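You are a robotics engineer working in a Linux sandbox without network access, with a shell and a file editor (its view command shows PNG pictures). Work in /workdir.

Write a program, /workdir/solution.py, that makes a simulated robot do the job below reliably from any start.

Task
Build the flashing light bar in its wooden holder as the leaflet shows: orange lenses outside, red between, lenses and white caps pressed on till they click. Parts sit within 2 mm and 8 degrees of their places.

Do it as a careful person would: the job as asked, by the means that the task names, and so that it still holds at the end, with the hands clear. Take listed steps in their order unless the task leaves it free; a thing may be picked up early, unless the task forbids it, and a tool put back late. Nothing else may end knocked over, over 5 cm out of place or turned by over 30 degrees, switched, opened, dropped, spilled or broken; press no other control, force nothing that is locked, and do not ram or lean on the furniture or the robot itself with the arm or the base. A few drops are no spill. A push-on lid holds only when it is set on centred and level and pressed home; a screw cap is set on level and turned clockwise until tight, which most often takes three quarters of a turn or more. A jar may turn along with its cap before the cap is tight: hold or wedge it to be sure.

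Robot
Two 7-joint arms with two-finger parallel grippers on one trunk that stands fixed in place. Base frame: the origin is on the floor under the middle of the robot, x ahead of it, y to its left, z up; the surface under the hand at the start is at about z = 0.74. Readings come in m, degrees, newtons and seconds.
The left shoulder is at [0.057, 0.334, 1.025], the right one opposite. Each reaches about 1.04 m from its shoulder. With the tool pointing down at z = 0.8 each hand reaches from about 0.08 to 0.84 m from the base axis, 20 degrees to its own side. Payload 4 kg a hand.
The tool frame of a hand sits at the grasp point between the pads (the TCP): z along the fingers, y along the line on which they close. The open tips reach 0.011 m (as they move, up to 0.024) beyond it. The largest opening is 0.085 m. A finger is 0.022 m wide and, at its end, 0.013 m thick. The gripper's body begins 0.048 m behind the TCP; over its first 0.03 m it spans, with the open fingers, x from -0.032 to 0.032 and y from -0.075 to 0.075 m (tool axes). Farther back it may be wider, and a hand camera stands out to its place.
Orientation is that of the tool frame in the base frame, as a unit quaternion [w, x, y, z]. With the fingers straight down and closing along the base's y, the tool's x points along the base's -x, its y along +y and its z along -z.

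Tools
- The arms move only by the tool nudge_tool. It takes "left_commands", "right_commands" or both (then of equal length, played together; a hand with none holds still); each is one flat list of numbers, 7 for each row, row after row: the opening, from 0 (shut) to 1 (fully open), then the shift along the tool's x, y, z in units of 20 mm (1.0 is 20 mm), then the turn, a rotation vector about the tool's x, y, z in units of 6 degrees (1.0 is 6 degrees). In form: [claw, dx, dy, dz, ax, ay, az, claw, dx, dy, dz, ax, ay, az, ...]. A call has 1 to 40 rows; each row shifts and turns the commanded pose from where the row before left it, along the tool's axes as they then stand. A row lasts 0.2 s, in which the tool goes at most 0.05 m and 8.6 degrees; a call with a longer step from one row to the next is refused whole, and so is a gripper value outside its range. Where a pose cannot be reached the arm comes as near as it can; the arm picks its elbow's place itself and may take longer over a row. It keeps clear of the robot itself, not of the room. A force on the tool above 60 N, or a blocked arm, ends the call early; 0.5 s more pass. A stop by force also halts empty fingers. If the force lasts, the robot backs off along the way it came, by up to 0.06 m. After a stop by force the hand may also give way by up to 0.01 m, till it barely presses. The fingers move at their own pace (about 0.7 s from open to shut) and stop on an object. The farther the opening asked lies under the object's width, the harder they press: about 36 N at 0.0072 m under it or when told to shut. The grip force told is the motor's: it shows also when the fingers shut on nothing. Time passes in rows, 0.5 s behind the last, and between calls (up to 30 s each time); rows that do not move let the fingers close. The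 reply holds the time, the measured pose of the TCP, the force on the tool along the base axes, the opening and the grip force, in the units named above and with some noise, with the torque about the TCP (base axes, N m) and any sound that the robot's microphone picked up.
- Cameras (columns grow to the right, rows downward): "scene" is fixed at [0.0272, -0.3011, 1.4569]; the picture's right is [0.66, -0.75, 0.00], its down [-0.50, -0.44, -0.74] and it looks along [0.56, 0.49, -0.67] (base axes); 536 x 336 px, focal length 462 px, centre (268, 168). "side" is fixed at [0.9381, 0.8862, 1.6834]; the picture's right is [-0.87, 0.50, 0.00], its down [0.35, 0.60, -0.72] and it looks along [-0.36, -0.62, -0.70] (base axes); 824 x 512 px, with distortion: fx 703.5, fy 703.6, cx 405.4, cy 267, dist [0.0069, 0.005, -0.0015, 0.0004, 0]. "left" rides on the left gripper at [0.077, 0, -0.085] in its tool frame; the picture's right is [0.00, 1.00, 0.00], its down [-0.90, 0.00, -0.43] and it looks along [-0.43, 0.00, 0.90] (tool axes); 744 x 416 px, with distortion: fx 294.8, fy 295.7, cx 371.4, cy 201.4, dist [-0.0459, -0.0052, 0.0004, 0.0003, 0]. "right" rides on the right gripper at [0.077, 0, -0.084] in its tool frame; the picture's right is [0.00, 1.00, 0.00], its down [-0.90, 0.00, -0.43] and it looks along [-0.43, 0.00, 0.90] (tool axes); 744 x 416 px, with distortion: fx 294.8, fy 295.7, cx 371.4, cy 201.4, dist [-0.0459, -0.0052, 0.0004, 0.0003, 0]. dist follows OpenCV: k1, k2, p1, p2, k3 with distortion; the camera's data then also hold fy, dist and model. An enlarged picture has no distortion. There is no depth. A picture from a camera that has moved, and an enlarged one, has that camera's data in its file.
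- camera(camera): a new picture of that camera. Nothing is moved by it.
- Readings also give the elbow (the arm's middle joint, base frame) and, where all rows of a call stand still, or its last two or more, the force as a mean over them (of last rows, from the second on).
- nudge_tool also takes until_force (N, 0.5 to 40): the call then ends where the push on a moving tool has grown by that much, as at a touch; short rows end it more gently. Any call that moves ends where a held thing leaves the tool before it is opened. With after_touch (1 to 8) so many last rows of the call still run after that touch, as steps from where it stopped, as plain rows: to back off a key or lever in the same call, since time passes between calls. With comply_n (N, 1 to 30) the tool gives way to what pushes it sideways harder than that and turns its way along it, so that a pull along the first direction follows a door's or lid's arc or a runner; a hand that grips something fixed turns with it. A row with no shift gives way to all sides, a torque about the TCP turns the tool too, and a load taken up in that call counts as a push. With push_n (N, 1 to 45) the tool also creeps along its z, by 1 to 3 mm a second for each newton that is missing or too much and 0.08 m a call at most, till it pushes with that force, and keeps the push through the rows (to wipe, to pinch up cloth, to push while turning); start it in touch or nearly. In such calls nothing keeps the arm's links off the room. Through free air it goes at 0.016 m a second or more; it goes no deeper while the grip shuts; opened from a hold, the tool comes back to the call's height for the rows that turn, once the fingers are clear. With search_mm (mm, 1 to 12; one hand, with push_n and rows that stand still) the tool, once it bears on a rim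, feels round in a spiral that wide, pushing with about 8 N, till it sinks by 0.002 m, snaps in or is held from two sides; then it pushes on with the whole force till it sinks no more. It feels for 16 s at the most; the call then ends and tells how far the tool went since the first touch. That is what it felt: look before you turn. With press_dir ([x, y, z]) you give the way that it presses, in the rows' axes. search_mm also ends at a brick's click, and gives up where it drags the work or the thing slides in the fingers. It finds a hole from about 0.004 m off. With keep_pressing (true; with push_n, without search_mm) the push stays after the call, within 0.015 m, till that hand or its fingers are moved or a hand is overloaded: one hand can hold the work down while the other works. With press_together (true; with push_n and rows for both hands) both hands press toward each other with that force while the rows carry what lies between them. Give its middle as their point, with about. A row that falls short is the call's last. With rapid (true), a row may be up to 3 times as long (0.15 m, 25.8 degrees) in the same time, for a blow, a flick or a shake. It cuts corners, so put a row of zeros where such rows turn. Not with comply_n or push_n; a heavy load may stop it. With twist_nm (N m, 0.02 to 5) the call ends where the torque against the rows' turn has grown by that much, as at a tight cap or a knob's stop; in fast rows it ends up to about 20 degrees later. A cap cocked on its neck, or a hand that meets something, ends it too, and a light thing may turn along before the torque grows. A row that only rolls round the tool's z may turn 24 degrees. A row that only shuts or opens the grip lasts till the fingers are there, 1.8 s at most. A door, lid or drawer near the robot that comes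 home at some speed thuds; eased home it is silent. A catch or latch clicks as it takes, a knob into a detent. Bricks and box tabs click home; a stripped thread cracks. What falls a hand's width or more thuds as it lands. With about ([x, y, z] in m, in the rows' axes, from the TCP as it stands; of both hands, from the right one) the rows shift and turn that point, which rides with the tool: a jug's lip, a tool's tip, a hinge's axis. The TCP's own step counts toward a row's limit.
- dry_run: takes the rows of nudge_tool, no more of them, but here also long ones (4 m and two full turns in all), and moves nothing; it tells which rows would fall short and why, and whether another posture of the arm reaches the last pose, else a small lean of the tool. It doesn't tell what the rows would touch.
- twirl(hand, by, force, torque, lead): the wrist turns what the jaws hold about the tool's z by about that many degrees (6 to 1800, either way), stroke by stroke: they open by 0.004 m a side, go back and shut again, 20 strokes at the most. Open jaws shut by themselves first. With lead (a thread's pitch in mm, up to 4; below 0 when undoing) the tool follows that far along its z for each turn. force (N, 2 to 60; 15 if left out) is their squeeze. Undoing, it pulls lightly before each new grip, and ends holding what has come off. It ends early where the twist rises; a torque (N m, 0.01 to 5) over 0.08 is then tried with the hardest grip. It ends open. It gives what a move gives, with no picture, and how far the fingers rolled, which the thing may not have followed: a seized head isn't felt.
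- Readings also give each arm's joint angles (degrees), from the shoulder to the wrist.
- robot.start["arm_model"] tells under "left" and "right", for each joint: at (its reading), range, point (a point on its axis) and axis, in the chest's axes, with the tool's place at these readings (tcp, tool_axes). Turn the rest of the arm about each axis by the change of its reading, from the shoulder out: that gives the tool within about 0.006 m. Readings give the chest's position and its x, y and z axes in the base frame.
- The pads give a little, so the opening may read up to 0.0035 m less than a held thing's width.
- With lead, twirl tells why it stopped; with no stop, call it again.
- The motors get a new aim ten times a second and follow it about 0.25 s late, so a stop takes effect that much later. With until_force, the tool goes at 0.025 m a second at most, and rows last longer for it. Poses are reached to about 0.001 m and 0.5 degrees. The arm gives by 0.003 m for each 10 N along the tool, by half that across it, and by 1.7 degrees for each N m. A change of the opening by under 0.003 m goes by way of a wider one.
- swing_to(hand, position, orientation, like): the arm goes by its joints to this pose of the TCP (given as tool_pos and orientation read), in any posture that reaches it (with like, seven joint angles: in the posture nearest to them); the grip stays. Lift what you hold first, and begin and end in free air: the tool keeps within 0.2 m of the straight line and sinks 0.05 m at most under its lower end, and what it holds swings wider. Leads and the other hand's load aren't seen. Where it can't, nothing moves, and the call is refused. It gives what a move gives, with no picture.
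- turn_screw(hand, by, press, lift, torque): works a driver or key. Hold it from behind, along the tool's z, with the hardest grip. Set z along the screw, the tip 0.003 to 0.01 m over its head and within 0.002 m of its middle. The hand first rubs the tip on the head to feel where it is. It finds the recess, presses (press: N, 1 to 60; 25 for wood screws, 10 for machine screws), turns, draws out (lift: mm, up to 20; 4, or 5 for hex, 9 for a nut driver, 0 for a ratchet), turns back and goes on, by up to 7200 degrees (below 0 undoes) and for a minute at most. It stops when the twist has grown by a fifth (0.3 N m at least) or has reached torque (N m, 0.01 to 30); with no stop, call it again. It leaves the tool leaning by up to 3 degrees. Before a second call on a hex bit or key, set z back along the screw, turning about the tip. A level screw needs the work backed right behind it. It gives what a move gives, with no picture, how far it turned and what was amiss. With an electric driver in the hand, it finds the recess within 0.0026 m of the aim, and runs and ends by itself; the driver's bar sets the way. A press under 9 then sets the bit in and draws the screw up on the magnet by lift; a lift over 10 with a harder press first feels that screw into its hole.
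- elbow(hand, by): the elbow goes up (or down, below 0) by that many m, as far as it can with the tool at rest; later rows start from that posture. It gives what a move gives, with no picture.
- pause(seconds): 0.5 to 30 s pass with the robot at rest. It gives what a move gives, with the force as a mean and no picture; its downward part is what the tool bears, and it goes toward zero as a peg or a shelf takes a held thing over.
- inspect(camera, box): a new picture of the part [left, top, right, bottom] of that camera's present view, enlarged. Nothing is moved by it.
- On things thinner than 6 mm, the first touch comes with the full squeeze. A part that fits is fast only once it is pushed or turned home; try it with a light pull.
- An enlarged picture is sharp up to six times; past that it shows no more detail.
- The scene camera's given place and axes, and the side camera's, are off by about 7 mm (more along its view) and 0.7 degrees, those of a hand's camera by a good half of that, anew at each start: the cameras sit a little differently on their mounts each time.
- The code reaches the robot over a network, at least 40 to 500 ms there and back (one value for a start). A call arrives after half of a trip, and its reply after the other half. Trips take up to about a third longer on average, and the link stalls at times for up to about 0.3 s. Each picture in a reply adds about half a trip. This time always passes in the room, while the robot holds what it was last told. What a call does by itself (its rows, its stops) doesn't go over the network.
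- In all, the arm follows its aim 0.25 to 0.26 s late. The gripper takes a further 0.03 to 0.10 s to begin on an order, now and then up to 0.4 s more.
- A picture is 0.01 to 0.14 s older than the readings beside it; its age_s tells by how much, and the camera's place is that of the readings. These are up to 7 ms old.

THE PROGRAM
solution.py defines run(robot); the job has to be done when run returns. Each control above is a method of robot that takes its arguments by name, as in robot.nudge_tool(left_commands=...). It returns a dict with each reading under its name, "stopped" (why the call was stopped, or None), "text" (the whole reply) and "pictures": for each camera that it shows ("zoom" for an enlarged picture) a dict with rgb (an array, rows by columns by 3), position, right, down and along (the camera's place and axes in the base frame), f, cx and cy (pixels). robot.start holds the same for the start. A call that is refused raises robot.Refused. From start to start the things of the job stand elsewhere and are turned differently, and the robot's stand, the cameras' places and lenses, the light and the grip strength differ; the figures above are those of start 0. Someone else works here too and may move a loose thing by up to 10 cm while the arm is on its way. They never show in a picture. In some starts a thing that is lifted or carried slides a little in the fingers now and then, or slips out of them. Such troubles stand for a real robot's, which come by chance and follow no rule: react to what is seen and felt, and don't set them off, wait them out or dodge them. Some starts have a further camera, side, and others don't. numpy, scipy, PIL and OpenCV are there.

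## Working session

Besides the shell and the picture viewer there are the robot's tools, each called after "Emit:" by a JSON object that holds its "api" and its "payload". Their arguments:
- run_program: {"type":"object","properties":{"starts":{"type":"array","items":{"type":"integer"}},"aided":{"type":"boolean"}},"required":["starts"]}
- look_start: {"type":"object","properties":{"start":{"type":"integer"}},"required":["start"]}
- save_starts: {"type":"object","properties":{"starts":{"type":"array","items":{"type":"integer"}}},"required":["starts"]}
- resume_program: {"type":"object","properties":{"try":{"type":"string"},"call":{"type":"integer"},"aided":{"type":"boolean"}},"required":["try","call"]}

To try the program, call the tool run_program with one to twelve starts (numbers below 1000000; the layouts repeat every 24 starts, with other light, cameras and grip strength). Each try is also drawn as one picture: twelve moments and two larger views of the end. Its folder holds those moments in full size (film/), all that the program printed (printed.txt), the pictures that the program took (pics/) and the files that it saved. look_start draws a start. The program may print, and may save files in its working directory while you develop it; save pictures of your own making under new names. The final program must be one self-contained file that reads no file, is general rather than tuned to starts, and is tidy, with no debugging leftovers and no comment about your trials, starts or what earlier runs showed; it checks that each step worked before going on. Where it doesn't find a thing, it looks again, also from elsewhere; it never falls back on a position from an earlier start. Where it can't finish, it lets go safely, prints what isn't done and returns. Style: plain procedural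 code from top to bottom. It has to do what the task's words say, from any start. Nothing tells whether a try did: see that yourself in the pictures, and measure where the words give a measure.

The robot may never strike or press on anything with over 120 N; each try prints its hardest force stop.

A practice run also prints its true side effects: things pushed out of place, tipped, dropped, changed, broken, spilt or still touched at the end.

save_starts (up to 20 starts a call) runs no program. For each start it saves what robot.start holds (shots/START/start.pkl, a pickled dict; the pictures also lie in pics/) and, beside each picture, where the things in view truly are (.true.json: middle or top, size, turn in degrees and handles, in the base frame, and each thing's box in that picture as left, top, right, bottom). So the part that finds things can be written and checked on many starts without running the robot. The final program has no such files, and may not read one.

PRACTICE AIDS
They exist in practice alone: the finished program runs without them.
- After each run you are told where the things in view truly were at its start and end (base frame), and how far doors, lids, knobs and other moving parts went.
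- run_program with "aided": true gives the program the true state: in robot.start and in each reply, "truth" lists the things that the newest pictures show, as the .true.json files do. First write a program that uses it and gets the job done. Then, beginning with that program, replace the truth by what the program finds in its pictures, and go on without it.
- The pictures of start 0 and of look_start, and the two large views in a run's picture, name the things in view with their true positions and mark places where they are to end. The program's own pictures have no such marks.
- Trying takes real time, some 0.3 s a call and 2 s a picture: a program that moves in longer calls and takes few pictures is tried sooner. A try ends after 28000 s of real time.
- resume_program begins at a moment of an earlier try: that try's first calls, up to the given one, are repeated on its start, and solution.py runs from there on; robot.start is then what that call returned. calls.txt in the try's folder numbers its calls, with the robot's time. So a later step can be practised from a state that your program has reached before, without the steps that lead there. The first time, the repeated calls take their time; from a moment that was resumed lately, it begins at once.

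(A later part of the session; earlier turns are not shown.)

```bash
cd /workdir && cat src/50_planning.py src/60_assembly.py
```

```text
# ---------------------------------------------------------------- how to grip, and where to set down

GRIPS = {                      # the tool's yaws on the part, the height of the grip's middle and of the tips (mm)
    "flasher": ((0, 180, 90, 270), 3, 0), "cap": (range(0, 360, 15), 7, 4),
    "lens": (range(0, 360, 15), 11, 7.5), "cover": ((90, 270), 13, 8),
}
WEB = block(26.2, 22, 13, 16)  # of the cover between its middle holes, as the fingers' edges meet it
CLEARANCE = 1.3 * MM
LEANS = (0, 8, -8, 15, -15, 22, -22, 29, -29, 38, -38)
FLATTEST = {"flasher": -70, "cover": -25, "cap": -45, "lens": -70}   # leans for setting down, with the camera on top


def hand_boxes(width, wide):
    """The hand as boxes in the tool's frame, while it opens from width to wide: x from, to, |y| from, to, front."""
    tip, inner, outer = tip_reach(width) / MM, width / MM / 2, wide / MM / 2
    return np.array([
        (-11, 11, inner, outer + 13, tip), (-11, 11, inner, outer + 15, tip - 9), (-12, 12, inner, outer + 22, tip - 20),
        (-18, 18, 0, outer + 36, tip - 40), (-32, 32, 0, 75, -48), (-42, 42, 0, 45, -78), (50, 100, 0, 45, -66)]) * MM


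def room_ahead(pose, boxes, points):
    """How far the hand can go on along its fingers before it comes too close to the points."""
    x, y, z = apply(np.linalg.inv(pose), points).T
    y, room = abs(y), 1.0
    for x_from, x_to, y_from, y_to, front in boxes:
        inside = (x > x_from - CLEARANCE) & (x < x_to + CLEARANCE) & (y > y_from - CLEARANCE / 2) & (y < y_to + CLEARANCE)
        room = min(room, z[inside].min(initial=1.0) - front - CLEARANCE * (front < boxes[0, 4] - MM))
    return room


def box_fronts(pose, boxes):
    return apply(pose, [(x, side * y, front) for *xs, _, y, front in boxes for x in xs for side in (-1, 1)])


def clear_of_leaflet(pose, boxes, part_x):
    """The leaflet stands behind the holder and the parts, and leans back."""
    corners = box_fronts(pose, boxes)
    return (corners[:, 0] - 0.45 * (corners[:, 2] - TABLE)).max() < max(part_x + 0.035, middle_of_work()[0] + 0.18)


def grip_on(part, axes, offset, play, floor, points):
    """The tool's pose, the width and the bite of a grip that goes as deep as wanted or possible."""
    _, middle, tips = GRIPS[part["kind"]]
    body = apply(part["pose"], WEB if part["kind"] == "cover" else SURFACES[part["kind"]])
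    pose = frame(apply(part["pose"], UP * middle * MM) + axes[:, 0] * offset, axes)
    local = apply(np.linalg.inv(pose), body)
    local = local[abs(local[:, 0]) < (11 * MM if part["kind"] != "cover" else 1)]
    width = np.ptp(local[:, 1])
    pose = pose @ frame([0, (local[:, 1].max() + local[:, 1].min()) / 2, 0])
    boxes = hand_boxes(width, width + 2 * play)
    heights = box_fronts(pose, boxes[:1])[:, 2] - lowest(part["kind"], part["pose"])
    depth = min(min(heights.max() - tips * MM, heights.min() - floor) / -axes[2, 2], room_ahead(pose, boxes, points))
    sides = (local[:, 1] > local[:, 1].max() - 1.5 * MM, local[:, 1] < local[:, 1].min() + 1.5 * MM)
    bite = depth + tip_reach(width) - max(local[side, 2].min() for side in sides)
    return pose @ frame([0, 0, depth]), width, bite, boxes


def in_place(seat, pose, mm, degrees):
    error = change_between(work["holder"] @ seat["place"], pose)
    spin = np.degrees(abs(error[5])) if seat["name"] == "flasher" else 0
    return np.linalg.norm(error[:2]) < mm * MM and max(tilt_of(pose), spin) < degrees


def seat_goals(hand, part, pose, seats):
    """The seats that this hand reaches with such a grip, best first, each with the part's pose in it."""
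    goals = []
    for seat in seats:
        for spin in (0,) if part["kind"] == "flasher" else (0, 180):
            goal = work["holder"] @ seat["place"] @ frame([0, 0, 0], turn(UP, spin))
            tool = goal @ np.linalg.inv(part["pose"]) @ pose
            swing = abs(wrist_yaw(hand, tool) - wrist_yaw(hand, pose))
            if seat["name"] == part["name"] and can_reach(hand, tool[:3, 3], tool) and (part["kind"] != "cover" or swing < 95):
                goals.append((strain(hand, tool) + swing / 400, seat, goal))
    return sorted(goals, key=lambda goal: goal[0])


def strain(hand, pose):
    """A cost that grows toward the limits of the wrist and of the arm's reach."""
    twist = abs(SIDE[hand] * wrist_yaw(hand, pose) - sum(YAW_RANGE) / 2)
    return (twist / 150) ** 4 + 4 * stretch(hand, pose[:3, 3], pose)


def righting(kind, up):
    """For a part with this up direction in the tool's axes: the lean that sets it most upright, and its tilt then."""
    leans = np.radians(np.arange(FLATTEST[kind], max(LEANS) + 1))
    heights = -np.sin(leans) * up[0] - np.cos(leans) * up[2]
    return np.degrees(leans[heights.argmax()]), np.degrees(np.arccos(min(heights.max(), 1)))


def plan_grip(part, seats):
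    """The best grip on a loose part; it has a seat if the part can go there at once. None if there is no grip."""
    kind, best, junk = part["kind"], None, clutter()
    yaws, _, tips = GRIPS[kind]
    points = obstacles(part)
    points = points[np.linalg.norm(points - part["pose"][:3, 3], axis=1) < 0.14 + 0.06 * (tilt_of(part["pose"]) > 45)]
    for hand, yaw, lean, offset, play in itertools.product(SIDE, yaws, LEANS, (0, 6, -6, 11, -11), (4.5, 2.5)):
        if offset and kind != "flasher" or abs(lean) > 22 and kind == "cover":
            continue
        own = part["pose"][:3, :3] @ turn(UP, yaw)
        axes = fingers_down(bearing(own[:, 1]) - 90, lean)
        cost = abs(lean) / 8 + abs(offset) / 10 + (play < 3) / 2 + 4 * abs(own[2, 1])
        cost += max(righting(kind, own[:, 2] @ axes)[1] - 20, 0) / 3
        square = abs(lean) <= 15 * (kind == "cover") and not (offset or kind == "flasher" and yaw % 180)
        square = square and tilt_of(part["pose"]) < 5
        if (best and cost + 10 * (not square) > best["cost"]) or not can_reach(hand, part["pose"][:3, 3] + UP * 0.025, axes):
            continue
        turned = dict(part, pose=frame(part["pose"][:3, 3], own)) if kind in ROUND else part
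        floor = (tips - 0.8 * (kind == "cover") if square else min(tips, 1.3)) * MM
        pose, width, bite, boxes = grip_on(turned, axes, offset * MM, play * MM, floor, points)
        if bite < 2 * MM or not can_reach(hand, pose[:3, 3], pose) or not clear_of_leaflet(pose, boxes, part["pose"][0, 3]):
            continue
        goals = seat_goals(hand, turned, pose, seats) if square and bite > 4 * MM else []
        cost += strain(hand, pose) + (goals[0][0] if goals else 14) + 8 * max(1 - bite / (4.5 * MM), 0)
        cost += 6 * junk[cells(box_fronts(pose, boxes[:3]))].mean() + 3 * (abs(offset) > 6 and yaw % 180 > 0)
        cost += 7 * sum(angle_between(pose, old) < 20 for old in part["failed"])
        cost -= distance(hover_over(pose), tool_pose(hand)) < 15 * MM and angle_between(pose, tool_pose(hand)) < 7
        if not best or cost < best["cost"]:
            best = {"cost": cost, "hand": hand, "part": part, "lies": turned["pose"], "pose": pose, "width": width,
                    "wide": width + 2 * play * MM, "seat": goals[0][1] if goals else None,
                    "goal": goals[0][2] if goals else None}
    return best


def hover_over(pose):
    return ahead(pose, -80 * MM)


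def plan_set_down(hand, load, seats):
    """Tool poses, best first, that set the load upright on free mat, where a hand can grip it for one of the seats."""
    part, here, points = load["part"], tool_pose(hand), obstacles(load["part"])
    room = cv2.distanceTransform(np.uint8(work["bare"] & ~covered(points, CELL)), cv2.DIST_L2, 5) * CELL
    spots = np.stack(np.meshgrid(np.arange(-0.15, 0.15, 0.008), np.arange(-0.23, 0.25, 0.008), 0), axis=-1).reshape(-1, 3)
    spots = spots + middle_of_work()
    takers = [other for other in SIDE for seat in seats if seat["name"] == part["name"]
              and can_reach(other, apply(work["holder"] @ seat["place"], UP * 0.03), fingers_down(SIDE[other] * 90))]
    needed = np.min([stretch(other, spots + UP * 0.08, fingers_down(0)) for other in takers or SIDE], axis=0)
    too_far = (needed > REACH - 0.01) * (15 + 400 * (needed - REACH))
    boxes, options = hand_boxes(load["width"], load["wide"]), []
    lean, tilt = righting(part["kind"], load["grip"][:3, 2])
    outline = SURFACES[part["kind"]][::3 if part["kind"] != "cover" else 29]
    if part["kind"] == "flasher":
        outline = np.vstack([outline, block(22, 56, 0, 0)])
    yaw = wrist_yaw(hand, here)
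    spins = range(-90, 91, 15) if lean >= min(LEANS) else wrap(np.arange(135, 226, 15) - yaw)
    if part["kind"] == "cover":
        spins = [wrap(2 * (bearing(work["holder"][:, 0]) - bearing((here @ load["grip"])[:, 0]))) / 2]
    for spin in spins:
        tool = frame([0, 0, 0], fingers_down(yaw + spin, lean))
        held = tool @ load["grip"]
        low = min(lowest(part["kind"], held), box_fronts(tool, boxes)[:, 2].min())
        tool = shifted(tool, -np.append(centre(part["kind"], held)[:2], low))
        foot = np.vstack([apply(tool @ load["grip"], outline), box_fronts(tool, boxes[:1])])
        free = room[cells(spots[:, None] + foot)].min(axis=1)
        costs = too_far - np.minimum(free, (15 + tilt / 5) * MM) / MM + abs(spin) / 90
        costs += 8 * np.linalg.norm(spots - here[:3, 3], axis=1)
        usable = (free > 0) & can_reach(hand, spots + tool[:3, 3], tool)
        options += [(cost, shifted(tool, spot)) for cost, spot in zip(costs[usable], spots[usable])]
    poses = (pose for _, pose in sorted(options, key=lambda option: option[0]))
    return (pose for pose in poses if room_ahead(pose, boxes, points) > 0 and clear_of_leaflet(pose, boxes, 0))


def carry_height(hand, goal):
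    """How high the TCP has to go for its load to clear what is on the way, and no higher: a fall is then short."""
    load, here = arms[hand]["load"], tool_pose(hand)
    if min(tilt_of(here), tilt_of(goal)) < 163:
        return CARRY
    points = obstacles(load["part"])
    tops = np.full(work["bare"].shape, TABLE + SHAPES["lens"][:, 2].max())
    np.maximum.at(tops, cells(points), points[:, 2])
    tops = cv2.dilate(tops, disc(5))
    body = np.vstack([apply(load["grip"], SURFACES[load["part"]["kind"]][::5]),
                      slab(22, load["width"] / MM + 30, tip_reach(load["width"]) / MM)])
    places = [(pose[2, 3], apply(pose, body)) for pose in path(hand, here, goal, 8 * MM)]
    return 9 * MM + max(z + (tops[cells(swept)] - swept[:, 2]).max() for z, swept in places)


def plan_wipe(part, seats):
    """A hand, its pose with a finger tip's edge on the part, and the way to draw it: into a seat or into the open."""
    points, middle = obstacles(part), centre(part["kind"], part["pose"])
    top = middle + UP * SHAPES[part["kind"]][:, 2].max() / 2
    near = [work["holder"] @ seat["place"] for seat in seats if in_place(seat, part["pose"], 7, 20)]
    close = points[np.argsort(np.linalg.norm(points - top, axis=1))[:300]]
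    way = (near[0][:3, 3] - part["pose"][:3, 3] if near else middle - close.mean(axis=0)) * [1, 1, 0]
    way += way / np.linalg.norm(way) * (2 if near else 8) * MM
    way *= min(1, 25 * MM / np.linalg.norm(way))
    options = []
    for hand, yaw in itertools.product(SIDE, range(0, 360, 15)):
        axes = fingers_down(bearing(work["holder"][:, 0]) + yaw, 25)
        pose = frame(top - axes @ [11 * MM, 0, tip_reach(0)], axes)
        if can_reach(hand, pose[:3, 3], pose):
            room = min(room_ahead(shifted(pose, way * share), hand_boxes(0, 0), points) for share in (0, 1))
            options.append((strain(hand, pose) - min(room, 4 * MM) / MM, hand, pose))
    if not options:
        raise Trouble(f"the {part['name']} lies out of reach")
    return *min(options, key=lambda option: option[0])[1:], way


# ---------------------------------------------------------------- taking, setting down and fitting

RISE = {"flasher": 8, "cover": 12, "cap": 8, "lens": 6}      # how high over its seat a part may meet a rim, in mm
GIVE = np.array([0.15, 0.15, 0.5]) * MM                      # of the arm, for each newton


def look_again(robot, hand, part):
    """Measures a loose part anew from close by; one that is gone is struck from the list."""
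    kind, old = part["kind"], part["pose"]
    view = look(robot, hand, apply(old, SHAPES[kind]), 30)
    upright = kind == "flasher" and tilt_of(old) < 90
    middle = old[:3, 3] if upright else on_table(centre(kind, old))
    for fallen in (False, True)[kind == "cover" and tilt_of(old) > 5:]:
        if any(other is part for other in take_stock(view, kind, middle, (0.025, 0.025), fallen)):
            return
    if upright and tilt_of(old) > 20:                            # seen at a slant, the print tells less
        part["pose"], score = fit_print(view, old, (4, 4, 4, 5, 5, 5), (1.0, 0.5))
        if score > 0.45:
            return
    forget(part)
    work["lost at"] = middle
    raise Trouble(f"the {part['name']} is not where it was seen")


def approach(robot, plan, seats):
    """Hovers over the part and plans anew by what is seen there, till the plan stands."""
    for _ in range(4):
        hand = plan["hand"]
        arms[hand]["width"] = plan["wide"]
        travel(robot, hand, hover_over(plan["pose"]))
        look_again(robot, hand, plan["part"])
        plan, old = plan_grip(plan["part"], seats), plan
        if not plan:
            raise Trouble(f"there is no room to grip the {old['part']['name']}")
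        if plan["hand"] == hand and distance(plan["pose"], old["pose"]) < 0.015 and angle_between(plan["pose"], old["pose"]) < 20:
            return plan
    raise Trouble(f"no steady view of the {plan['part']['name']}")


def take(robot, plan):
    """Goes down by touch and grips. The thin flashers need the finger tips right down, and a mild squeeze."""
    hand, part, pose = plan["hand"], plan["part"], plan["pose"]
    thin = part["kind"] == "flasher"
    arms[hand]["width"] = plan["wide"]
    part["failed"].append(pose)
    move(robot, hand, hover_over(pose), ahead(pose, -40 * MM))
    if (feel_toward(robot, hand, ahead(pose, -34 * MM), ahead(pose, -12 * MM)) > 4 * MM
            or feel_toward(robot, hand, ahead(pose, -8 * MM), ahead(pose, 2.5 * MM * thin)) > 3.5 * MM):
        move(robot, hand, hover_over(pose))
        raise Trouble(f"the fingers met something on the way to the {part['name']}")
    for _ in range(4):
        x, _, z = change_between(pose, tool_pose(hand))[:3]
        if plan["seat"] and (abs(x) > 0.6 * MM or z < -1.2 * MM and not now["stopped"]):
            feel_toward(robot, hand, ahead(pose, 1.2 * MM * thin))
    set_fingers(robot, hand, plan["width"] - 4 * MM if thin else 0)
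    if not max(plan["width"] - 11 * MM, arms[hand]["width"] + MM) < opening(hand) < plan["width"] + 3 * MM:
        set_fingers(robot, hand, plan["wide"])
        move(robot, hand, hover_over(pose))
        raise Trouble(f"the fingers did not close on the {part['name']} as they should")
    part["failed"].pop()
    x, _, z = change_between(pose, tool_pose(hand))[:3]
    grip = shifted(np.linalg.inv(pose) @ plan["lies"], [-x, 0, -z])
    arms[hand]["load"] = {"part": part, "grip": grip, "width": opening(hand), "wide": plan["wide"], "taken at": pose}
    move(robot, hand, shifted(pose, UP * 0.02), step=10 * MM)
    check_load(hand)


def let_go(robot, hand, wide):
    """Opens the fingers and draws them back; the part stays where it was held."""
    load, arms[hand]["load"] = arms[hand]["load"], None
    load["part"].update(pose=tool_pose(hand) @ load["grip"], failed=[])
    set_fingers(robot, hand, wide)
    move(robot, hand, ahead(tool_pose(hand), -15 * MM))
    move(robot, hand, ahead(tool_pose(hand), -65 * MM))


def set_down(robot, hand, seats):
    """Sets the load on free mat, turned toward upright; there it falls onto its nearest side."""
    load = arms[hand]["load"]
    kind = load["part"]["kind"]
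    pose = next(plan_set_down(hand, load, seats), load["taken at"])
    travel(robot, hand, above(pose, 18), carry_height(hand, pose))
    feel_toward(robot, hand, above(pose, -3))
    check_load(hand)
    let_go(robot, hand, load["wide"])
    lies = load["part"]["pose"]
    load["part"]["pose"] = frame(on_table(centre(kind, lies)), turn(UP, bearing(lies[:, 1]) - 90))


def wipe(robot, part, seats):
    """Draws a part along under a finger tip, where there is no room to grip it."""
    hand, pose, way = plan_wipe(part, seats)
    part["failed"].append(pose)
    arms[hand]["width"] = 0
    travel(robot, hand, ahead(pose, -25 * MM))
    feel_toward(robot, hand, ahead(pose, -8 * MM), ahead(pose, 5 * MM), step=4 * MM)
    play(robot, hand, [shifted(tool_pose(hand), way * share) for share in np.linspace(0.1, 1, 8)], push_n=4)
    move(robot, hand, above(tool_pose(hand), 10), step=5 * MM)
    arms[hand]["width"] = 50 * MM
    move(robot, hand, hover_over(pose))
    look_again(robot, hand, part)


def check_grip(robot, hand):
    """Looks how a flasher sits in the fingers: they must be at its middle to pass between the brackets."""
    load = arms[hand]["load"]
    expected = tool_pose(hand) @ load["grip"]
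    view = look(robot, hand, apply(expected, SHAPES["flasher"]), 22)
    guesses = [fit_print(view, nudged(expected, in_units((x, 0, 0, 0, 0, 0))), (3, 0.5, 2, 1, 8, 1), (1.0, 0.5))
               for x in (0, -3, 3, -6, 6)]
    pose, score = fit_print(view, max(guesses, key=lambda fit: fit[1])[0], (3, 1, 1.5, 1, 8, 1), (0.5, 0.25))
    if score > 0.65:
        grip = np.linalg.inv(view["tool"]) @ pose
        if abs(grip[0, 3]) > 1.2 * MM or distance(pose, expected) > 2.2 * MM or angle_between(pose, expected) > 4:
            load["grip"] = grip
            raise Trouble("the flasher sits askew in the fingers")
        load["grip"][0, 3] = grip[0, 3]


def height_over(hand, pose):
    return (tool_pose(hand)[2, 3] - pose[2, 3]) / MM


def push(robot, hand, force, rows=5, **options):
    """Presses along the fingers, then lets the arm's spring relax."""
    play(robot, hand, [tool_pose(hand)] * rows, push_n=force, **options)
    play(robot, hand, [shifted(tool_pose(hand), GIVE * now[hand + "_ft_force"])])
    check_load(hand)


def lower_in(robot, hand, entry, tool, rise, tries):
    """Goes down gently by the entry pose; after a touch it lifts a little and tries just beside. Tells the height left."""
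    jams = 0
    for attempt in range(tries):
        aside = tool[:3, :3] @ (heading(137.5 * attempt) * [1, 0.6, 0]) * 0.5 * MM * np.sqrt(max(attempt - 1, 0))
        entered = height_over(hand, tool) < rise - 2.5
        way = [above(tool, rise - 2.5)] if entered else [above(entry, rise + 1.5), above(entry, rise - 2.5)]
        feel_toward(robot, hand, *(shifted(pose, aside) for pose in way), above(tool, -2), step=1.5 * MM)
        check_load(hand)
        jams += entered
        if height_over(hand, tool) < 1.5 or jams == tries // 4:
            break
    return height_over(hand, tool)


def feel_round(robot, hand, tool, force):
    """Searches for the way in with a wider spiral; tells how high over the seat the hand ends."""
    push(robot, hand, force, 2, search_mm=4)
    return height_over(hand, tool)


def click_on(robot, hand, tool, rise):
    """Sets a cap or a lens on its place and presses it home; tells whether it clicked."""
    for _ in range(3):
        feel_toward(robot, hand, above(tool, rise + 2), above(tool, -2), step=3 * MM)
        check_load(hand)
        if height_over(hand, tool) > 4 and not now["clicked"]:
            feel_round(robot, hand, tool, 9)
        push(robot, hand, 10 if now["clicked"] else 18)
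        if now["clicked"]:
            return True
        move(robot, hand, above(tool, rise + 3))
    return False


def fit_in(robot, hand, seat, goal):
    """Sets the held part into its seat by touch, and presses it on if it is to click."""
    load = arms[hand]["load"]
    part, kind = load["part"], load["part"]["kind"]
    rise = RISE[kind]
    hover = above(goal @ np.linalg.inv(load["grip"]), rise + 10 + 10 * (kind == "cover"))
    travel(robot, hand, hover, carry_height(hand, hover))
    if kind == "flasher":
        check_grip(robot, hand)
    tool = goal @ np.linalg.inv(load["grip"])
    entry = tool @ frame([load["grip"][0, 3] * (kind == "flasher"), 0, 0])
    move(robot, hand, above(entry, rise + 3))
    now["clicked"] = False
    if kind == "flasher":
        home = lower_in(robot, hand, entry, tool, rise, 11) < 5      # what then still catches is wiped in later
    elif kind == "cover":
        home = lower_in(robot, hand, entry, tool, rise, 12) < 1.5 or feel_round(robot, hand, tool, 9) < 1.5
    else:
        home = click_on(robot, hand, tool, rise)
    if not home:
        move(robot, hand, above(tool, rise + 10), step=5 * MM)
        raise Trouble(f"the {part['name']} did not go into its place")
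    let_go(robot, hand, load["width"] + 17 * MM)
    part.update(seat=seat, pose=goal)
    seat["part"] = part


def next_parts(robot, seats):
    """The loose parts for these seats; those that lie on the holder alone, as they may be in the way."""
    def wanted():
        return [part for part in loose_parts() if any(seat["name"] == part["name"] for seat in seats)]
    search(robot, seats[0]["name"].split()[-1], lambda: len(wanted()) >= len(seats))
    on_holder = covered(apply(work["holder"], SURFACES["holder"]), CELL)
    return [part for part in wanted() if on_holder[cells(part["pose"][:3, 3])]] or wanted()


def free_hands(robot, seats):
    """After a trouble: what is still in the fingers is set down on the mat."""
    for hand in SIDE:
        try:
            if arms[hand]["load"]:
                note(robot.pause(seconds=0.5))
                check_load(hand)
                set_down(robot, hand, seats)
        except (Trouble, robot.Refused) as trouble:
            print("Trouble:", trouble)


def press_down(robot, hand, seat):
    """Presses on a part with shut fingers; tells whether its top is then at the right height."""
    kind = seat["part"]["kind"]
    top = apply(seat["part"]["pose"], UP * SHAPES[kind][:, 2].max())
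    tool = frame(top + UP * tip_reach(0), fingers_down(SIDE[hand] * 180))
    arms[hand]["width"] = 0
    travel(robot, hand, above(tool, 20))
    feel_toward(robot, hand, above(tool, -3), step=2.5 * MM)
    push(robot, hand, 18 if kind in ROUND else 6)
    height = height_over(hand, tool)
    move(robot, hand, above(tool, 30), step=10 * MM)
    return -3.5 < height < 1.5


def review(robot, seats):
    """Looks at a finished step, from two sides if need be. What is not seen or felt in place counts as loose."""
    hand = min(SIDE, key=lambda hand: stretch(hand, middle_of_work(), fingers_down(0)))
    arms[hand]["width"] = FULL_OPENING
    doubts = [(seat, None) for seat in seats]
    for yaw in (0, 180):
        if doubts:
            view_from(robot, hand, middle_of_work() + UP * 0.02, yaw, 0.2, 14 * (yaw == 0))
            view = look(robot, hand, apply(work["holder"], block(230, 60, 14, 44)))
            doubts = [(seat, next((pose for pose, _ in find(view, seat["part"]["kind"], seat["part"]["pose"][:3, 3], NEAR)), seen))
                      for seat, seen in doubts]
            doubts = [(seat, seen) for seat, seen in doubts if seen is None or not in_place(seat, seen, 2.7, 4)]
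    for seat, seen in doubts:
        part = seat["part"]
        if part["kind"] == "flasher" or not press_down(robot, hand, seat):
            print(f"Trouble: the {part['name']} is not in its place")
            seat["part"] = part["seat"] = None
            if seen is None:
                forget(part)
                work["lost at"] = part["pose"][:3, 3]
            else:
                part["pose"] = seen
    return all(seat["part"] for seat in seats)


def nearly_in(part, seats):
    """Whether it is a flasher that just catches on the rim of a pocket, and may yet be wiped in."""
    return part["kind"] == "flasher" and len(part["failed"]) < 3 and any(in_place(seat, part["pose"], 5, 15) for seat in seats)


def advance(robot, seats):
    """Takes the easiest next step toward filling one of these seats; tells whether there was one."""
    wanted = next_parts(robot, seats)
    for part, seat in itertools.product(wanted, seats):
        if part["kind"] == "flasher" and in_place(seat, part["pose"], 2.7, 4) and abs(part["pose"][2, 3] - TABLE - 14 * MM) < 4 * MM:
            part["seat"], seat["part"] = seat, part
            return True
    plans = [plan for plan in (plan_grip(part, seats) for part in wanted if not nearly_in(part, seats)) if plan]
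    if plans:
        plan = approach(robot, min(plans, key=lambda plan: plan["cost"]), seats)
        take(robot, plan)
        if plan["seat"]:
            fit_in(robot, plan["hand"], plan["seat"], plan["goal"])
        else:
            set_down(robot, plan["hand"], seats)
    elif wanted:
        wipe(robot, wanted[0], seats)
    return bool(wanted)


def fill(robot, seats):
    """Does one step of the leaflet; tells whether it is complete."""
    for _ in range(12 + 5 * len(seats)):
        empty = [seat for seat in seats if not seat["part"]]
        try:
            if not empty and review(robot, seats):
                return True
            if empty and not advance(robot, empty):
                break
        except (Trouble, robot.Refused) as trouble:
            print("Trouble:", trouble)
            free_hands(robot, empty)
    return False


def run(robot):
    for memory in (arms, now, work, parts):
        memory.clear()
    steps = [[{"name": name, "place": frame([x * MM, 0, z * MM]), "part": None} for name, x, z in step] for step in STEPS]
    set_up_arms(robot)
    try:
        for hand in SIDE:
            park(robot, hand, swing=True)
        get_to_know(robot)
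        for seats in steps:
            if not fill(robot, seats):
                break
    except (Trouble, robot.Refused) as trouble:
        print("Trouble:", trouble)
    for hand in SIDE:
        park(robot, hand)
    missing = [seat["name"] for seats in steps for seat in seats if not seat["part"]]
    print("Not done: " + ", ".join(missing) if missing else "The light bar is built.")
```

```bash
cd /workdir && cat src/30_finding.py src/40_stock.py
```

```text
# ---------------------------------------------------------------- the things and how they are found

POCKETS = (-72, -24, 24, 72)   # along the bar, in mm like all measures of the things
POSTS = (-104, 104)
ROUND = ("cap", "lens")
HOLDER = block(255.2, 80.4, 1.2, 6.9)
PLATE = block(225.2, 52.2, 9.2, 12.8)
SHAPES = {
    "rest": block(230, 40, 0, 3),
    "flasher": block(34, 21, 0, 6),
    "cover": block(225.2, 52, 0.4, 14.9),
    "cap": lathe((15, 0), (15, 11), (9, 14.1)),
    "lens": lathe((30, 0), (38.5, 4), (38.5, 14.5), (32.4, 16.5), (8, 20)),
}
OUTLINES = dict(SHAPES, cover=block(225.2, 51.6, 15.6, 15.6))
LOOKS = {                      # the tone that it has most of, at least how much, and the grid of the search in mm
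    "cover": (black, -3.1, 4), "cap": (white, 2.75, 1), "lens": (warm, 0.55, 2), "rest": (white, 2.85, 4),
}
OVERTURNED = turn([1, 0, 0], 180)
ROUND_ATTITUDES = [np.eye(3), OVERTURNED] + [turn(heading(way), 90) for way in range(0, 360, 45)]
FALLEN_ATTITUDES = {"cap": ROUND_ATTITUDES, "lens": ROUND_ATTITUDES, "cover": [turn([1, 0, 0], tilt) for tilt in (0, 16, -16)]}
COIN_CELL = lathe((19, 0), (19, 2))
CHIP = np.array([-3.55, -1.15, 5.5]) * MM
BOARD_MARKS = (                # middle, size, turn, height over the board, darkness
    *((-14.53, 2.6 - 2.1 * i, 1.4, 1.4, 0, 0, 0.7) for i in range(4)),
    *((11.62, 2.65 - 2.1 * i, 1.4, 1.4, 0, 0, 0.7) for i in range(4)),
    *((-9.37 + 1.9 * i, 3.57, 1.4, 1.4, 0, 0, 0.7) for i in range(4)),
    *((1.82 + 1.9 * i, 3.43, 1.4, 1.4, 0, 0, 0.7) for i in range(2)),
    *((3.3 + 1.9 * i, -7.88, 1.4, 1.4, 0, 0, 0.7) for i in range(3)),
    *((x, y, 1.5, 1.5, 0, 0, 0.35) for x, y in ((-13.45, -5.95), (3, 8), (10.5, -1), (1.4, -7.7), (9.4, -7.8))),
    *((x, y, 0.7, 0.7, 0, 0, 0.6) for x, y in ((0, 2), (2, 2), (6, 2), (0, -2), (-8, -4), (14, -4))),
    *((15.15, y, 1.9, 3.8, 0, 0, 0.25) for y in (4.2, -0.6, -5.35)),
    *((15.15, y, 1.2, 2.9, 0, 0.5, -0.25) for y in (4.2, -0.6, -5.35)),
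    (-11.5, -1.35, 1.2, 2.6, 0, 0.2, 0.6), (3.4, 0.6, 1.2, 2.6, 0, 0.2, 0.6), (5.65, -4.35, 1.3, 2.7, 0, 0.3, 0.45),
    (10.2, 7.35, 2.4, 1.5, 30, 0.5, 1.1), (7.55, 5.2, 2.4, 1.5, 30, 0.5, 1.1), (-8.55, -7.25, 3.2, 1.7, 30, 0.5, 1.1),
    (-3.55, -1.15, 4.5, 7.4, 0, 0.3, 0.35), (-3.55, -1.15, 5.6, 4.2, 0, 0.7, 1.0),
)
BOARD_ATTITUDES = np.array([turn(heading(way), tilt) @ turn(UP, yaw) for yaw in range(0, 360, 12)
                            for tilt, ways in ((0, 1), (22, 6), (44, 10)) for way in np.arange(ways) * 360 / ways])


def lowest(kind, pose):
    return apply(pose, SHAPES[kind])[:, 2].min()


def centre(kind, pose):
    return apply(pose, UP * SHAPES[kind][:, 2].max() / 2)


def on_grid(view, image, xs, ys, z):
    """The image as seen from above on a level plane; rows run along x."""
    points = np.stack(np.broadcast_arrays(xs[:, None], ys[None, :], z), axis=-1)
    return sample(image, project(view, points))


def disc(radius):
    return cv2.getStructuringElement(cv2.MORPH_ELLIPSE, (2 * radius + 1,) * 2)


def matches(view, tone, layers, middle, half, pixel, yaws=(0,), least=0.5):
    """Poses, best first, at which the picture seen from above looks like the layers' footprints."""
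    outer = layers[0][0]
    rim = int(min(outer[:, 1].max() * 0.7, 12 * MM) / pixel)
    radius = int(np.linalg.norm(outer[:, :2], axis=1).max() / pixel) + rim + 1
    xs, ys = (middle[i] + pixel * np.arange(-int(half[i] / pixel) - radius, half[i] / pixel + radius) for i in (0, 1))
    image = on_grid(view, cv2.GaussianBlur(channel(view, tone), (0, 0), 1.0), xs, ys, middle[2] + outer[:, 2].mean())
    known, image = np.float32(np.isfinite(image)), np.nan_to_num(image)
    scores = []
    for yaw in yaws:
        pattern = np.zeros((2 * radius + 1,) * 2, np.float32)
        for corners, value in layers:
            flat = np.round((corners @ turn(UP, yaw).T)[:, 1::-1] / pixel + radius).astype(np.int32)
            cv2.fillConvexPoly(pattern, cv2.convexHull(flat), value)
        weight = cv2.dilate(np.float32(pattern > 0), disc(rim + 1))
        weight /= weight.sum()
        share = np.maximum(cv2.filter2D(known, -1, weight), 0.1)
        i, ii, p, pp, ip = (cv2.filter2D(a, -1, weight * b) / share for a, b in (
            (image, 1), (image ** 2, 1), (known, pattern), (known, pattern ** 2), (image, pattern)))
        scores.append((ip - i * p) / np.sqrt((abs(ii - i * i) + 0.002) * (abs(pp - p * p) + 0.002)) * share ** 0.4)
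    best = np.max(scores, axis=0)
    peaks = np.argwhere((best > least) & (best == cv2.dilate(best, disc(rim + 1))))
    peaks = [(i, j) for i, j in peaks if radius <= i < len(xs) - radius and radius <= j < len(ys) - radius]
    return [frame([xs[i], ys[j], middle[2]], turn(UP, yaws[np.argmax([score[i, j] for score in scores])]))
            for i, j in sorted(peaks, key=lambda peak: -best[peak])[:60]]


def band_pass(image, blur):
    return np.tanh((cv2.GaussianBlur(image, (0, 0), blur) - cv2.GaussianBlur(image, (0, 0), 2.5 * blur)) / 0.15)


@functools.cache
def board_print(blur):
    """Points on a flasher's face, and the detail that a picture with that blur (mm) shows there."""
    x, y = np.meshgrid(np.arange(-17, 17, 0.1), np.arange(-10, 10, 0.1))
    darkness, z = np.zeros_like(x), np.zeros_like(x)
    for cx, cy, length, width, angle, height, strength in BOARD_MARKS:
        local = ((x - cx) + 1j * (y - cy)) * np.exp(-1j * np.radians(angle))
        outside = np.maximum(abs(local.real) - length / 2, abs(local.imag) - width / 2)
        darkness[outside < 0] = strength
        z[outside < 0.6 + height] = height
        if length == 1.4:
            darkness[outside < -0.3] = -0.2
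    step = (slice(None, None, round(10 * blur)),) * 2
    x, y, z, detail = x[step], y[step], z[step], band_pass(darkness, 10 * blur)[step]
    keep = (abs(x) < 16.4 - blur) & (abs(y) < 9.3 - blur) & (abs(x) + abs(y) < 22.5 - blur)
    keep &= ~((y > 5.2 - blur) & (x < 1.6))                      # the metal parts there glare
    if blur < 0.4:                                               # only the flat print is exact
        keep &= (z == 0) & (abs(detail) > 0.15)
    detail = detail[keep] - detail[keep].mean()
    return np.stack([x, y, z + 4.8], axis=-1)[keep] * MM, detail / np.linalg.norm(detail)


def pixels_per_mm(view, pose):
    return view["f"] * MM / distance(view["pose"], pose)


def print_misses(view, pose, blur):
    """A function that tells, for poses near this one, how the picture differs from the board's print."""
    points, detail = board_print(blur)
    key = max(round(blur * pixels_per_mm(view, pose) * 2) / 2, 0.5)
    if key not in view:
        view[key] = band_pass(-np.log(view["rgb"].astype(np.float32).mean(-1) + 10), key)

    def misses(poses):
        world = points @ np.swapaxes(poses[..., :3, :3], -1, -2) + poses[..., None, :3, 3]
        seen = np.nan_to_num(sample(view[key], project(view, world)))
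        seen -= seen.mean(axis=-1, keepdims=True)
        return seen / (np.linalg.norm(seen, axis=-1, keepdims=True) + 1e-6) - detail
    return misses


def fit_print(view, pose, freedom, blurs):
    """Moves a flasher's pose till its print fits; gives the pose and the correlation."""
    units, change = in_units(freedom), np.zeros(6)
    for blur in blurs:
        misses = print_misses(view, pose, blur)
        change = solve(lambda x: misses(nudged(pose, x * units)) * 20, change)
    fitted = nudged(pose, change * units)
    return fitted, 1 - (print_misses(view, pose, max(blurs[-1], 0.5))(fitted) ** 2).sum() / 2


def flasher_at(view, chip):
    """The best pose for a flasher whose chip may show at this point, and how well it fits."""
    poses = np.tile(np.eye(4), (len(BOARD_ATTITUDES), 1, 1))
    poses[:, :3, :3], poses[:, :3, 3] = BOARD_ATTITUDES, chip - BOARD_ATTITUDES @ CHIP
    scores = 1 - (print_misses(view, poses[0], 1.0)(poses) ** 2).sum(axis=1) / 2
    best = [i for i in np.argsort(-scores)[:5] if scores[i] > 0.53]
    rough = [fit_print(view, poses[i], (4, 4, 8, 25, 25, 15), (1.0,)) for i in best]
    fine = [fit_print(view, pose, (3, 3, 8, 15, 15, 8), (0.5, 0.25)) for pose, score in rough if score > 0.65]
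    return max(fine, key=lambda fit: fit[1], default=(poses[0], 0))


def face_up(view, kind, pose):
    """Whether the upper face of a round part is its top: a lens's has rings, a cap's has no hole."""
    z = SHAPES[kind][:, 2].max() / MM * (pose[2, 2] > 0)
    rings = np.array([lathe((diameter, z - diameter / 10 * (pose[2, 2] > 0))) for diameter in np.arange(0, 24, 0.5)])
    shades = sample(np.log(view["rgb"].mean(-1) + 10), project(view, apply(pose, rings)))
    if kind == "cap":
        return np.median(shades[:8]) > np.median(shades[20]) - 0.3
    return np.median(np.std(gaussian_filter1d(shades, 1, axis=0) - gaussian_filter1d(shades, 6, axis=0), axis=0)) > 0.02


def fit_lying(view, kind, place, attitude, loose):
    """Fits the outline of a thing that has this attitude at a place of the table, or loosely so anywhere above it."""
    tone, least, pixel = LOOKS[kind]
    body, span = SHAPES[kind] @ attitude.T, 2 + 2 * pixel
    inner = frame(-(body.max(0) + body.min(0)) / 2, attitude)
    pose = shifted(place, UP * np.ptp(body[:, 2]) / 2)
    sight = view["pose"][:3, 3] - pose[:3, 3]
    pose = shifted(pose, sight / sight[2] * 12 * MM * loose)
    freedom = (10, 10, 12, 20, 20, 20) if loose else (span, span, 0.3, 0.2, 0.2, 4 + 16 * (attitude[2, 2] < 0.5))
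    pose, score = fit_outline([view], pose, apply(inner, OUTLINES[kind]), tone, freedom, span)
    inside = sample(channel(view, tone), project(view, apply(pose, apply(inner, OUTLINES[kind]) * 0.8)))
    low = lowest(kind, pose @ inner) - place[2, 3]
    return pose @ inner, score * ((inside > least).mean() >= 0.5 and -6 * MM < low < 42 * MM)


def thing_at(view, kind, place, fallen):
    """The best pose for a thing that may show at this place, and how well it fits."""
    fits = [(place, 0)]
    for loose, attitude in itertools.product((False, True), FALLEN_ATTITUDES[kind]) if fallen else [(False, np.eye(3))]:
        pose, score = fit_lying(view, kind, place, attitude, loose)
        if kind not in ROUND or abs(pose[2, 2]) < 0.7 or face_up(view, kind, pose) == (pose[2, 2] > 0):
            fits.append((pose, score - 0.08 * loose - 0.04 * (abs(pose[2, 2]) < 0.7)))
        if fits[-1][1] > 0.92:
            break
    return max(fits, key=lambda fit: fit[1])


def flasher_backs(view, middle, half):
    """Poses and scores of flashers that lie face down, on the table or the holder: a dark cell between two pale ends."""
    for level in (middle, middle + UP * 18 * MM):
        for place in matches(view, white, [(SHAPES["flasher"], 1), (COIN_CELL, 0)], level, half, MM, range(0, 180, 6), 0.35):
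            rough = above(place @ frame([0, 0, 0], OVERTURNED), 6)
            pose, score = fit_outline([view], rough, block(34, 21, 3.6, 4.8), white, (4, 4, 0.1, 0, 0, 8), 4)
            *ends, cell = (np.median(sample(channel(view, white), project(view, apply(pose, points)))) for points in (
                block(3, 8, 3.6, 3.6, -13.5), block(3, 8, 3.6, 3.6, 13.5), COIN_CELL * 0.75))
            if score > 0.48 and min(ends) > max(cell + 0.2, 2.8):
                yield pose, score * 0.66


def find(view, kind, middle, half, fallen=False):
    """Poses and scores of the things of that kind that stand in the view about a point, or have fallen there."""
    if kind == "flasher":
        chips = matches(view, dark, [(lathe((6, CHIP[2] / MM)), 1)], middle, half, 0.7 * MM)
        fits = [fit for fit in (flasher_at(view, chip[:3, 3] + UP * CHIP[2]) for chip in chips) if fit[1] > 0.66]
        return sorted(fits + (list(flasher_backs(view, middle, half)) if fallen else []), key=lambda fit: -fit[1])
    tone, least, pixel = LOOKS[kind]
    corners, fits = OUTLINES[kind], []
    layers = [(corners, 1)] + [(lathe((31, 0)) + [x * MM, 0, 0], 0) for x in POCKETS if kind == "cover"]
    for place in matches(view, tone, layers, middle, half, pixel * MM, [0] if kind in ROUND else range(-180, 0, 6)):
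        inside = sample(channel(view, tone), project(view, apply(place, corners * [0.8, 0.8, 0] + corners.max(0) * UP * 0.8)))
        if (inside > least).mean() >= 0.4 and all(distance(place, other) > 12 * MM for other, _ in fits):
            fit = thing_at(view, kind, place, fallen)
            if fit[1] > (0.58 if fallen and kind != "cap" else 0.7):
                fits.append(fit)
    return sorted(fits, key=lambda fit: -fit[1])


def name_of(view, kind, pose):
    if kind != "lens":
        return kind
    pixels = project(view, centre(kind, pose) + lathe((8, 4), (16, 4)))
    red, green = (np.nanmedian(sample(view["rgb"][..., i].astype(np.float32), pixels)) for i in (0, 1))
    return "orange lens" if green > 0.35 * red else "red lens"


def holder_in(view, middle, half):
    """The holder's rough pose, with its x axis toward the right of one who reads the leaflet, or None."""
    found = matches(view, warm, [(HOLDER, 1), (PLATE, 0.35)], middle, half, 6 * MM, range(-180, 0, 6), 0.6)
    return found[0] if found else None


def calibrate(views, holder, source, height_freedom):
    """Finds how the camera sits on the hand and where the holder is, from views of the holder."""
    units = np.append(in_units((5, 5, 5, 0.5, 0.5, 0.5)), in_units((10, 10, height_freedom, 0, 0, 3)))
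    change = np.zeros(12)

    def misses(x):
        fix, pose = nudged(np.eye(4), (x * units)[:6]), nudged(holder, (x * units)[6:])
        return np.concatenate([edge_misses(view[source] @ fix, pose, edges) for view, edges in seen])
    for reach in (16, 10, 6, 3, 2, 2):
        fix, pose = (change * units)[:6], nudged(holder, (change * units)[6:])
        for view in views:
            view["pose"] = nudged(view[source], fix)
        seen = [(view, find_edges(view, pose, corners, tone, reach * MM))
                for view in views for corners, tone in ((HOLDER, warm), (PLATE, cool))[:1 + (reach < 5)]]
        change = solve(lambda x: misses(x) * 5 / reach, change)
    score = (abs(misses(change)) < 0.6).sum() / max(sum(edges[2] for view, edges in seen), 400)
    return (change * units)[:6], nudged(holder, (change * units)[6:]), score


# ---------------------------------------------------------------- what lies where

STEPS = (                      # the leaflet's order: each part's name, place along the bar and height
    [("flasher", x, 14) for x in POCKETS],
    [("cover", 0, 14)],
    [("cap", x, 30) for x in POSTS],
    [(colour + " lens", x, 24.3) for colour, x in zip(("orange", "red", "red", "orange"), POCKETS)],
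)
KINDS = ("flasher", "cover", "cap", "lens")
TILES = {"right": ((0.1, -0.11), (-0.1, -0.11)), "left": ((-0.1, 0.19), (0.1, 0.19))}
TILE = (0.125, 0.19)           # half the sides of the patch that is searched in a wide view, and of that about a seat
NEAR = (0.008, 0.008)
CALIBRATION_VIEWS = (          # the hand's yaw, the point looked at along and across the bar, the distance, the lean
    (250, 50, 0, 0.22, 0), (180, 0, 25, 0.15, 0), (90, -50, 0, 0.22, 0), (0, 0, -25, 0.15, 0), (10, 0, 0, 0.21, 28),
)
CELL = 2 * MM                  # of the map of the table, which has the holder in its middle
MAP_HALF = 250


def slab(length, width, *heights, x=0, y=0):
    """Points all over level rectangles, from measures in mm."""
    xs, ys = (np.linspace(-size / 2, size / 2, int(size / 2) + 2) for size in (length, width))
    return np.stack(np.meshgrid(xs + x, ys + y, heights), axis=-1).reshape(-1, 3) * MM


SURFACES = {
    "holder": np.vstack([
        slab(256, 80, 8), slab(226, 52, 14),
        *(slab(*size, x=x) for x in POSTS for size in ((38, 73, 13), (6, 6, 38))),
        *(slab(2.5, 27, 22, x=x + end) for x in POCKETS for end in (-19, 19)),
        *(slab(8, 2.5, 22, x=x + end, y=y) for x in POCKETS for end in (-16, 16) for y in (-12.3, 12.3))]),
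    "rest": np.vstack([slab(230, 40, 3), slab(206, 12, 12)]),
    "flasher": slab(34, 21, 2, 4.8),
    "cover": slab(226, 52, 0, 16),
    "cap": np.vstack([SHAPES["cap"], lathe((15, 4), (15, 8))]),
    "lens": np.vstack([SHAPES["lens"], lathe((38.5, 9), (22, 19))]),
}


def middle_of_work():
    return work["holder"][:3, 3]


def on_table(point):
    return np.append(point[:2], middle_of_work()[2])


def loose_parts():
    return [part for part in parts if not part.get("seat")]


def obstacles(skipped=None, kinds=KINDS):
    """Points on everything known that a hand could meet."""
    things = [("holder", work["holder"])] + [("rest", pose) for pose, _ in work["rests"][:1]]
    things += [(part["kind"], part["pose"]) for part in parts if part is not skipped and part["kind"] in kinds]
    return np.vstack([apply(pose, SURFACES[kind]) for kind, pose in things])


def cells(points):
    index = np.clip(np.round((points - middle_of_work())[..., :2] / CELL) + MAP_HALF, 0, 2 * MAP_HALF).astype(int)
    return index[..., 0], index[..., 1]


def covered(points, margin):
    area = np.zeros((2 * MAP_HALF + 1,) * 2, np.uint8)
    area[cells(points)] = 1
    return cv2.dilate(area, disc(round(margin / CELL))) > 0


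def matlike(rgb):
    return (rgb[..., 1:].max(-1) - rgb[..., 0]) / (rgb.sum(-1) + 30)


def map_the_mat(view):
    """Notes where the view shows bare mat, or things that are known and so need no place in the map."""
    x, y, z = middle_of_work()
    span = CELL * np.arange(-MAP_HALF, MAP_HALF + 1)
    work["bare"] |= on_grid(view, cv2.blur(channel(view, matlike), (3, 3)), x + span, y + span, z) > 0.06
    work["bare"] |= covered(obstacles(), 10 * MM)


def clutter():
    """Where unknown things stand, or the mats end."""
    return cv2.morphologyEx(np.uint8(~work["bare"]), cv2.MORPH_OPEN, disc(4)) > 0


def settled(view, pose):
    """A flasher's pose with what the table tells about it, if it lies on the table."""
    sight = pose[:3, 3] - view["pose"][:3, 3]
    level = frame(apply(pose, [0, 0, 5 * MM]) - UP * 5 * MM, turn(UP, bearing(pose[:, 0])))
    pose = level if tilt_of(pose) < 5 else pose
    gap = lowest("flasher", pose) - middle_of_work()[2]
    return shifted(pose, sight * gap / -sight[2]) if gap < 1.6 * MM else pose


def belongs(kind, pose, fallen):
    """Whether a thing seen can be a part: it lies on the table or on something known, and is no look-alike."""
    point = centre(kind, pose)
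    grounded = lowest(kind, pose) < middle_of_work()[2] + (5 if kind == "flasher" else 12) * MM
    borne = np.linalg.norm(obstacles(kinds=KINDS[1:]) - point, axis=1).min() < 15 * MM + SHAPES[kind][:, 2].max() / 2
    foreign = fallen and kind != "lens" and tilt_of(pose) > 45 and clutter()[cells(point)]
    return point[0] < middle_of_work()[0] + 0.25 and (grounded or borne) and not foreign


def take_stock(view, kind, middle, half, fallen=False):
    """Brings the list of loose parts of a kind up to date for what the view shows about a point."""
    seen = []
    for pose, score in find(view, kind, middle, half, fallen):
        pose = settled(view, pose) if kind == "flasher" else pose
        taken = [part for part in parts if part.get("seat") and part["kind"] == kind] + seen
        if not belongs(kind, pose, fallen) or any(same_place(kind, pose, part["pose"]) for part in taken):
            continue
        known = [part for part in loose_parts() if part["kind"] == kind and same_place(kind, pose, part["pose"])]
        part = known[0] if known else {"kind": kind, "failed": [], "score": 0}
        score *= pixels_per_mm(view, pose)
        if known and distance(pose, part["pose"]) > 6 * MM:
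            part.update(failed=[], score=0)
        if score > part["score"] or half != TILE:
            part.update(name=name_of(view, kind, pose), pose=pose, score=score)
        if not known:
            parts.append(part)
        seen.append(part)
    return seen


def same_place(kind, a, b):
    return np.linalg.norm((centre(kind, a) - centre(kind, b))[:2]) < (0.12 if kind == "cover" else 1.8 * SHAPES[kind][:, 1].max())


def forget(part):
    parts[:] = [other for other in parts if other is not part]


def survey(robot, hand, target, kinds, yaw=0, fallen=False):
    view_from(robot, hand, target, yaw, 0.3)
    view = look(robot, hand, target + block(230, 360, 0, 0), 0)
    for kind in kinds:
        take_stock(view, kind, target, TILE, fallen)
    return view


def find_holder(robot):
    """The holder's rough pose, from the pictures of the start or else from views all over the table."""
    for picture in robot.start["pictures"].values():
        yield holder_in(make_view(picture), np.array([0.6, 0, TABLE]), (0.3, 0.5))
    for hand in SIDE:
        for x in (0.6, 0.45):
            target = np.array([x, SIDE[hand] * 0.15, TABLE])
            view_from(robot, hand, target, 0, 0.35)
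            yield holder_in(look(robot, hand), target, (0.25, 0.35))


def learn_holder(robot, hand, rough):
    """Looks at the holder from all sides, to learn where it is and how the camera sits on the hand."""
    views = []
    for yaw, along, across, away, lean in CALIBRATION_VIEWS:
        view_from(robot, hand, apply(rough, np.array([SIDE[hand] * along, across, 10]) * MM), yaw, away, lean)
        views.append(look(robot, hand, apply(rough, block(280, 104, 0, 14))))
    holder = calibrate(views, rough, "told", 2)[1]               # the told camera poses give the height best,
    fix, holder, score = calibrate(views, holder, "carried", 0)  # those from the arm's readings the place
    if score > 0.7:
        arms[hand]["fix"] = fix
        work["holder"] = nudged(holder, change_between(holder, work.get("holder", holder)) / 2)
    return score > 0.7


def get_to_know(robot):
    """Calibrates both hands on the holder, and lists the parts around it."""
    if not any(rough is not None and learn_holder(robot, "right", rough) for rough in find_holder(robot)):
        raise Trouble("the wooden holder was not found")
    work.update(rests=[], bare=np.zeros((2 * MAP_HALF + 1,) * 2, bool))
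    views = []
    for hand, tiles in TILES.items():
        if hand == "left" and not any(learn_holder(robot, hand, work["holder"]) for _ in range(2)):
            raise Trouble("the left camera could not be calibrated")
        for x, y in tiles:
            target = middle_of_work() + [x, y, 0]
            views.append(survey(robot, hand, target, KINDS))
            work["rests"] = sorted(work["rests"] + find(views[-1], "rest", target, TILE), key=lambda fit: -fit[1])
    for view in views:
        map_the_mat(view)


def search(robot, kind, found):
    """Looks for missing parts till found() holds: where one was last, then all around the holder."""
    spots = [work.pop("lost at")] if "lost at" in work else []
    spots += [middle_of_work() + [x, y, 0] for tiles in TILES.values() for x, y in tiles]
    spots += [middle_of_work() + [x, y, 0] for x in (-0.08, 0.1) for y in (-0.25, 0.3)]
    for yaw, spot in itertools.product((0, 180, 90), spots):
        if not found():
            survey(robot, "left" if spot[1] > 0 else "right", on_table(spot), [kind], yaw, fallen=True)
```

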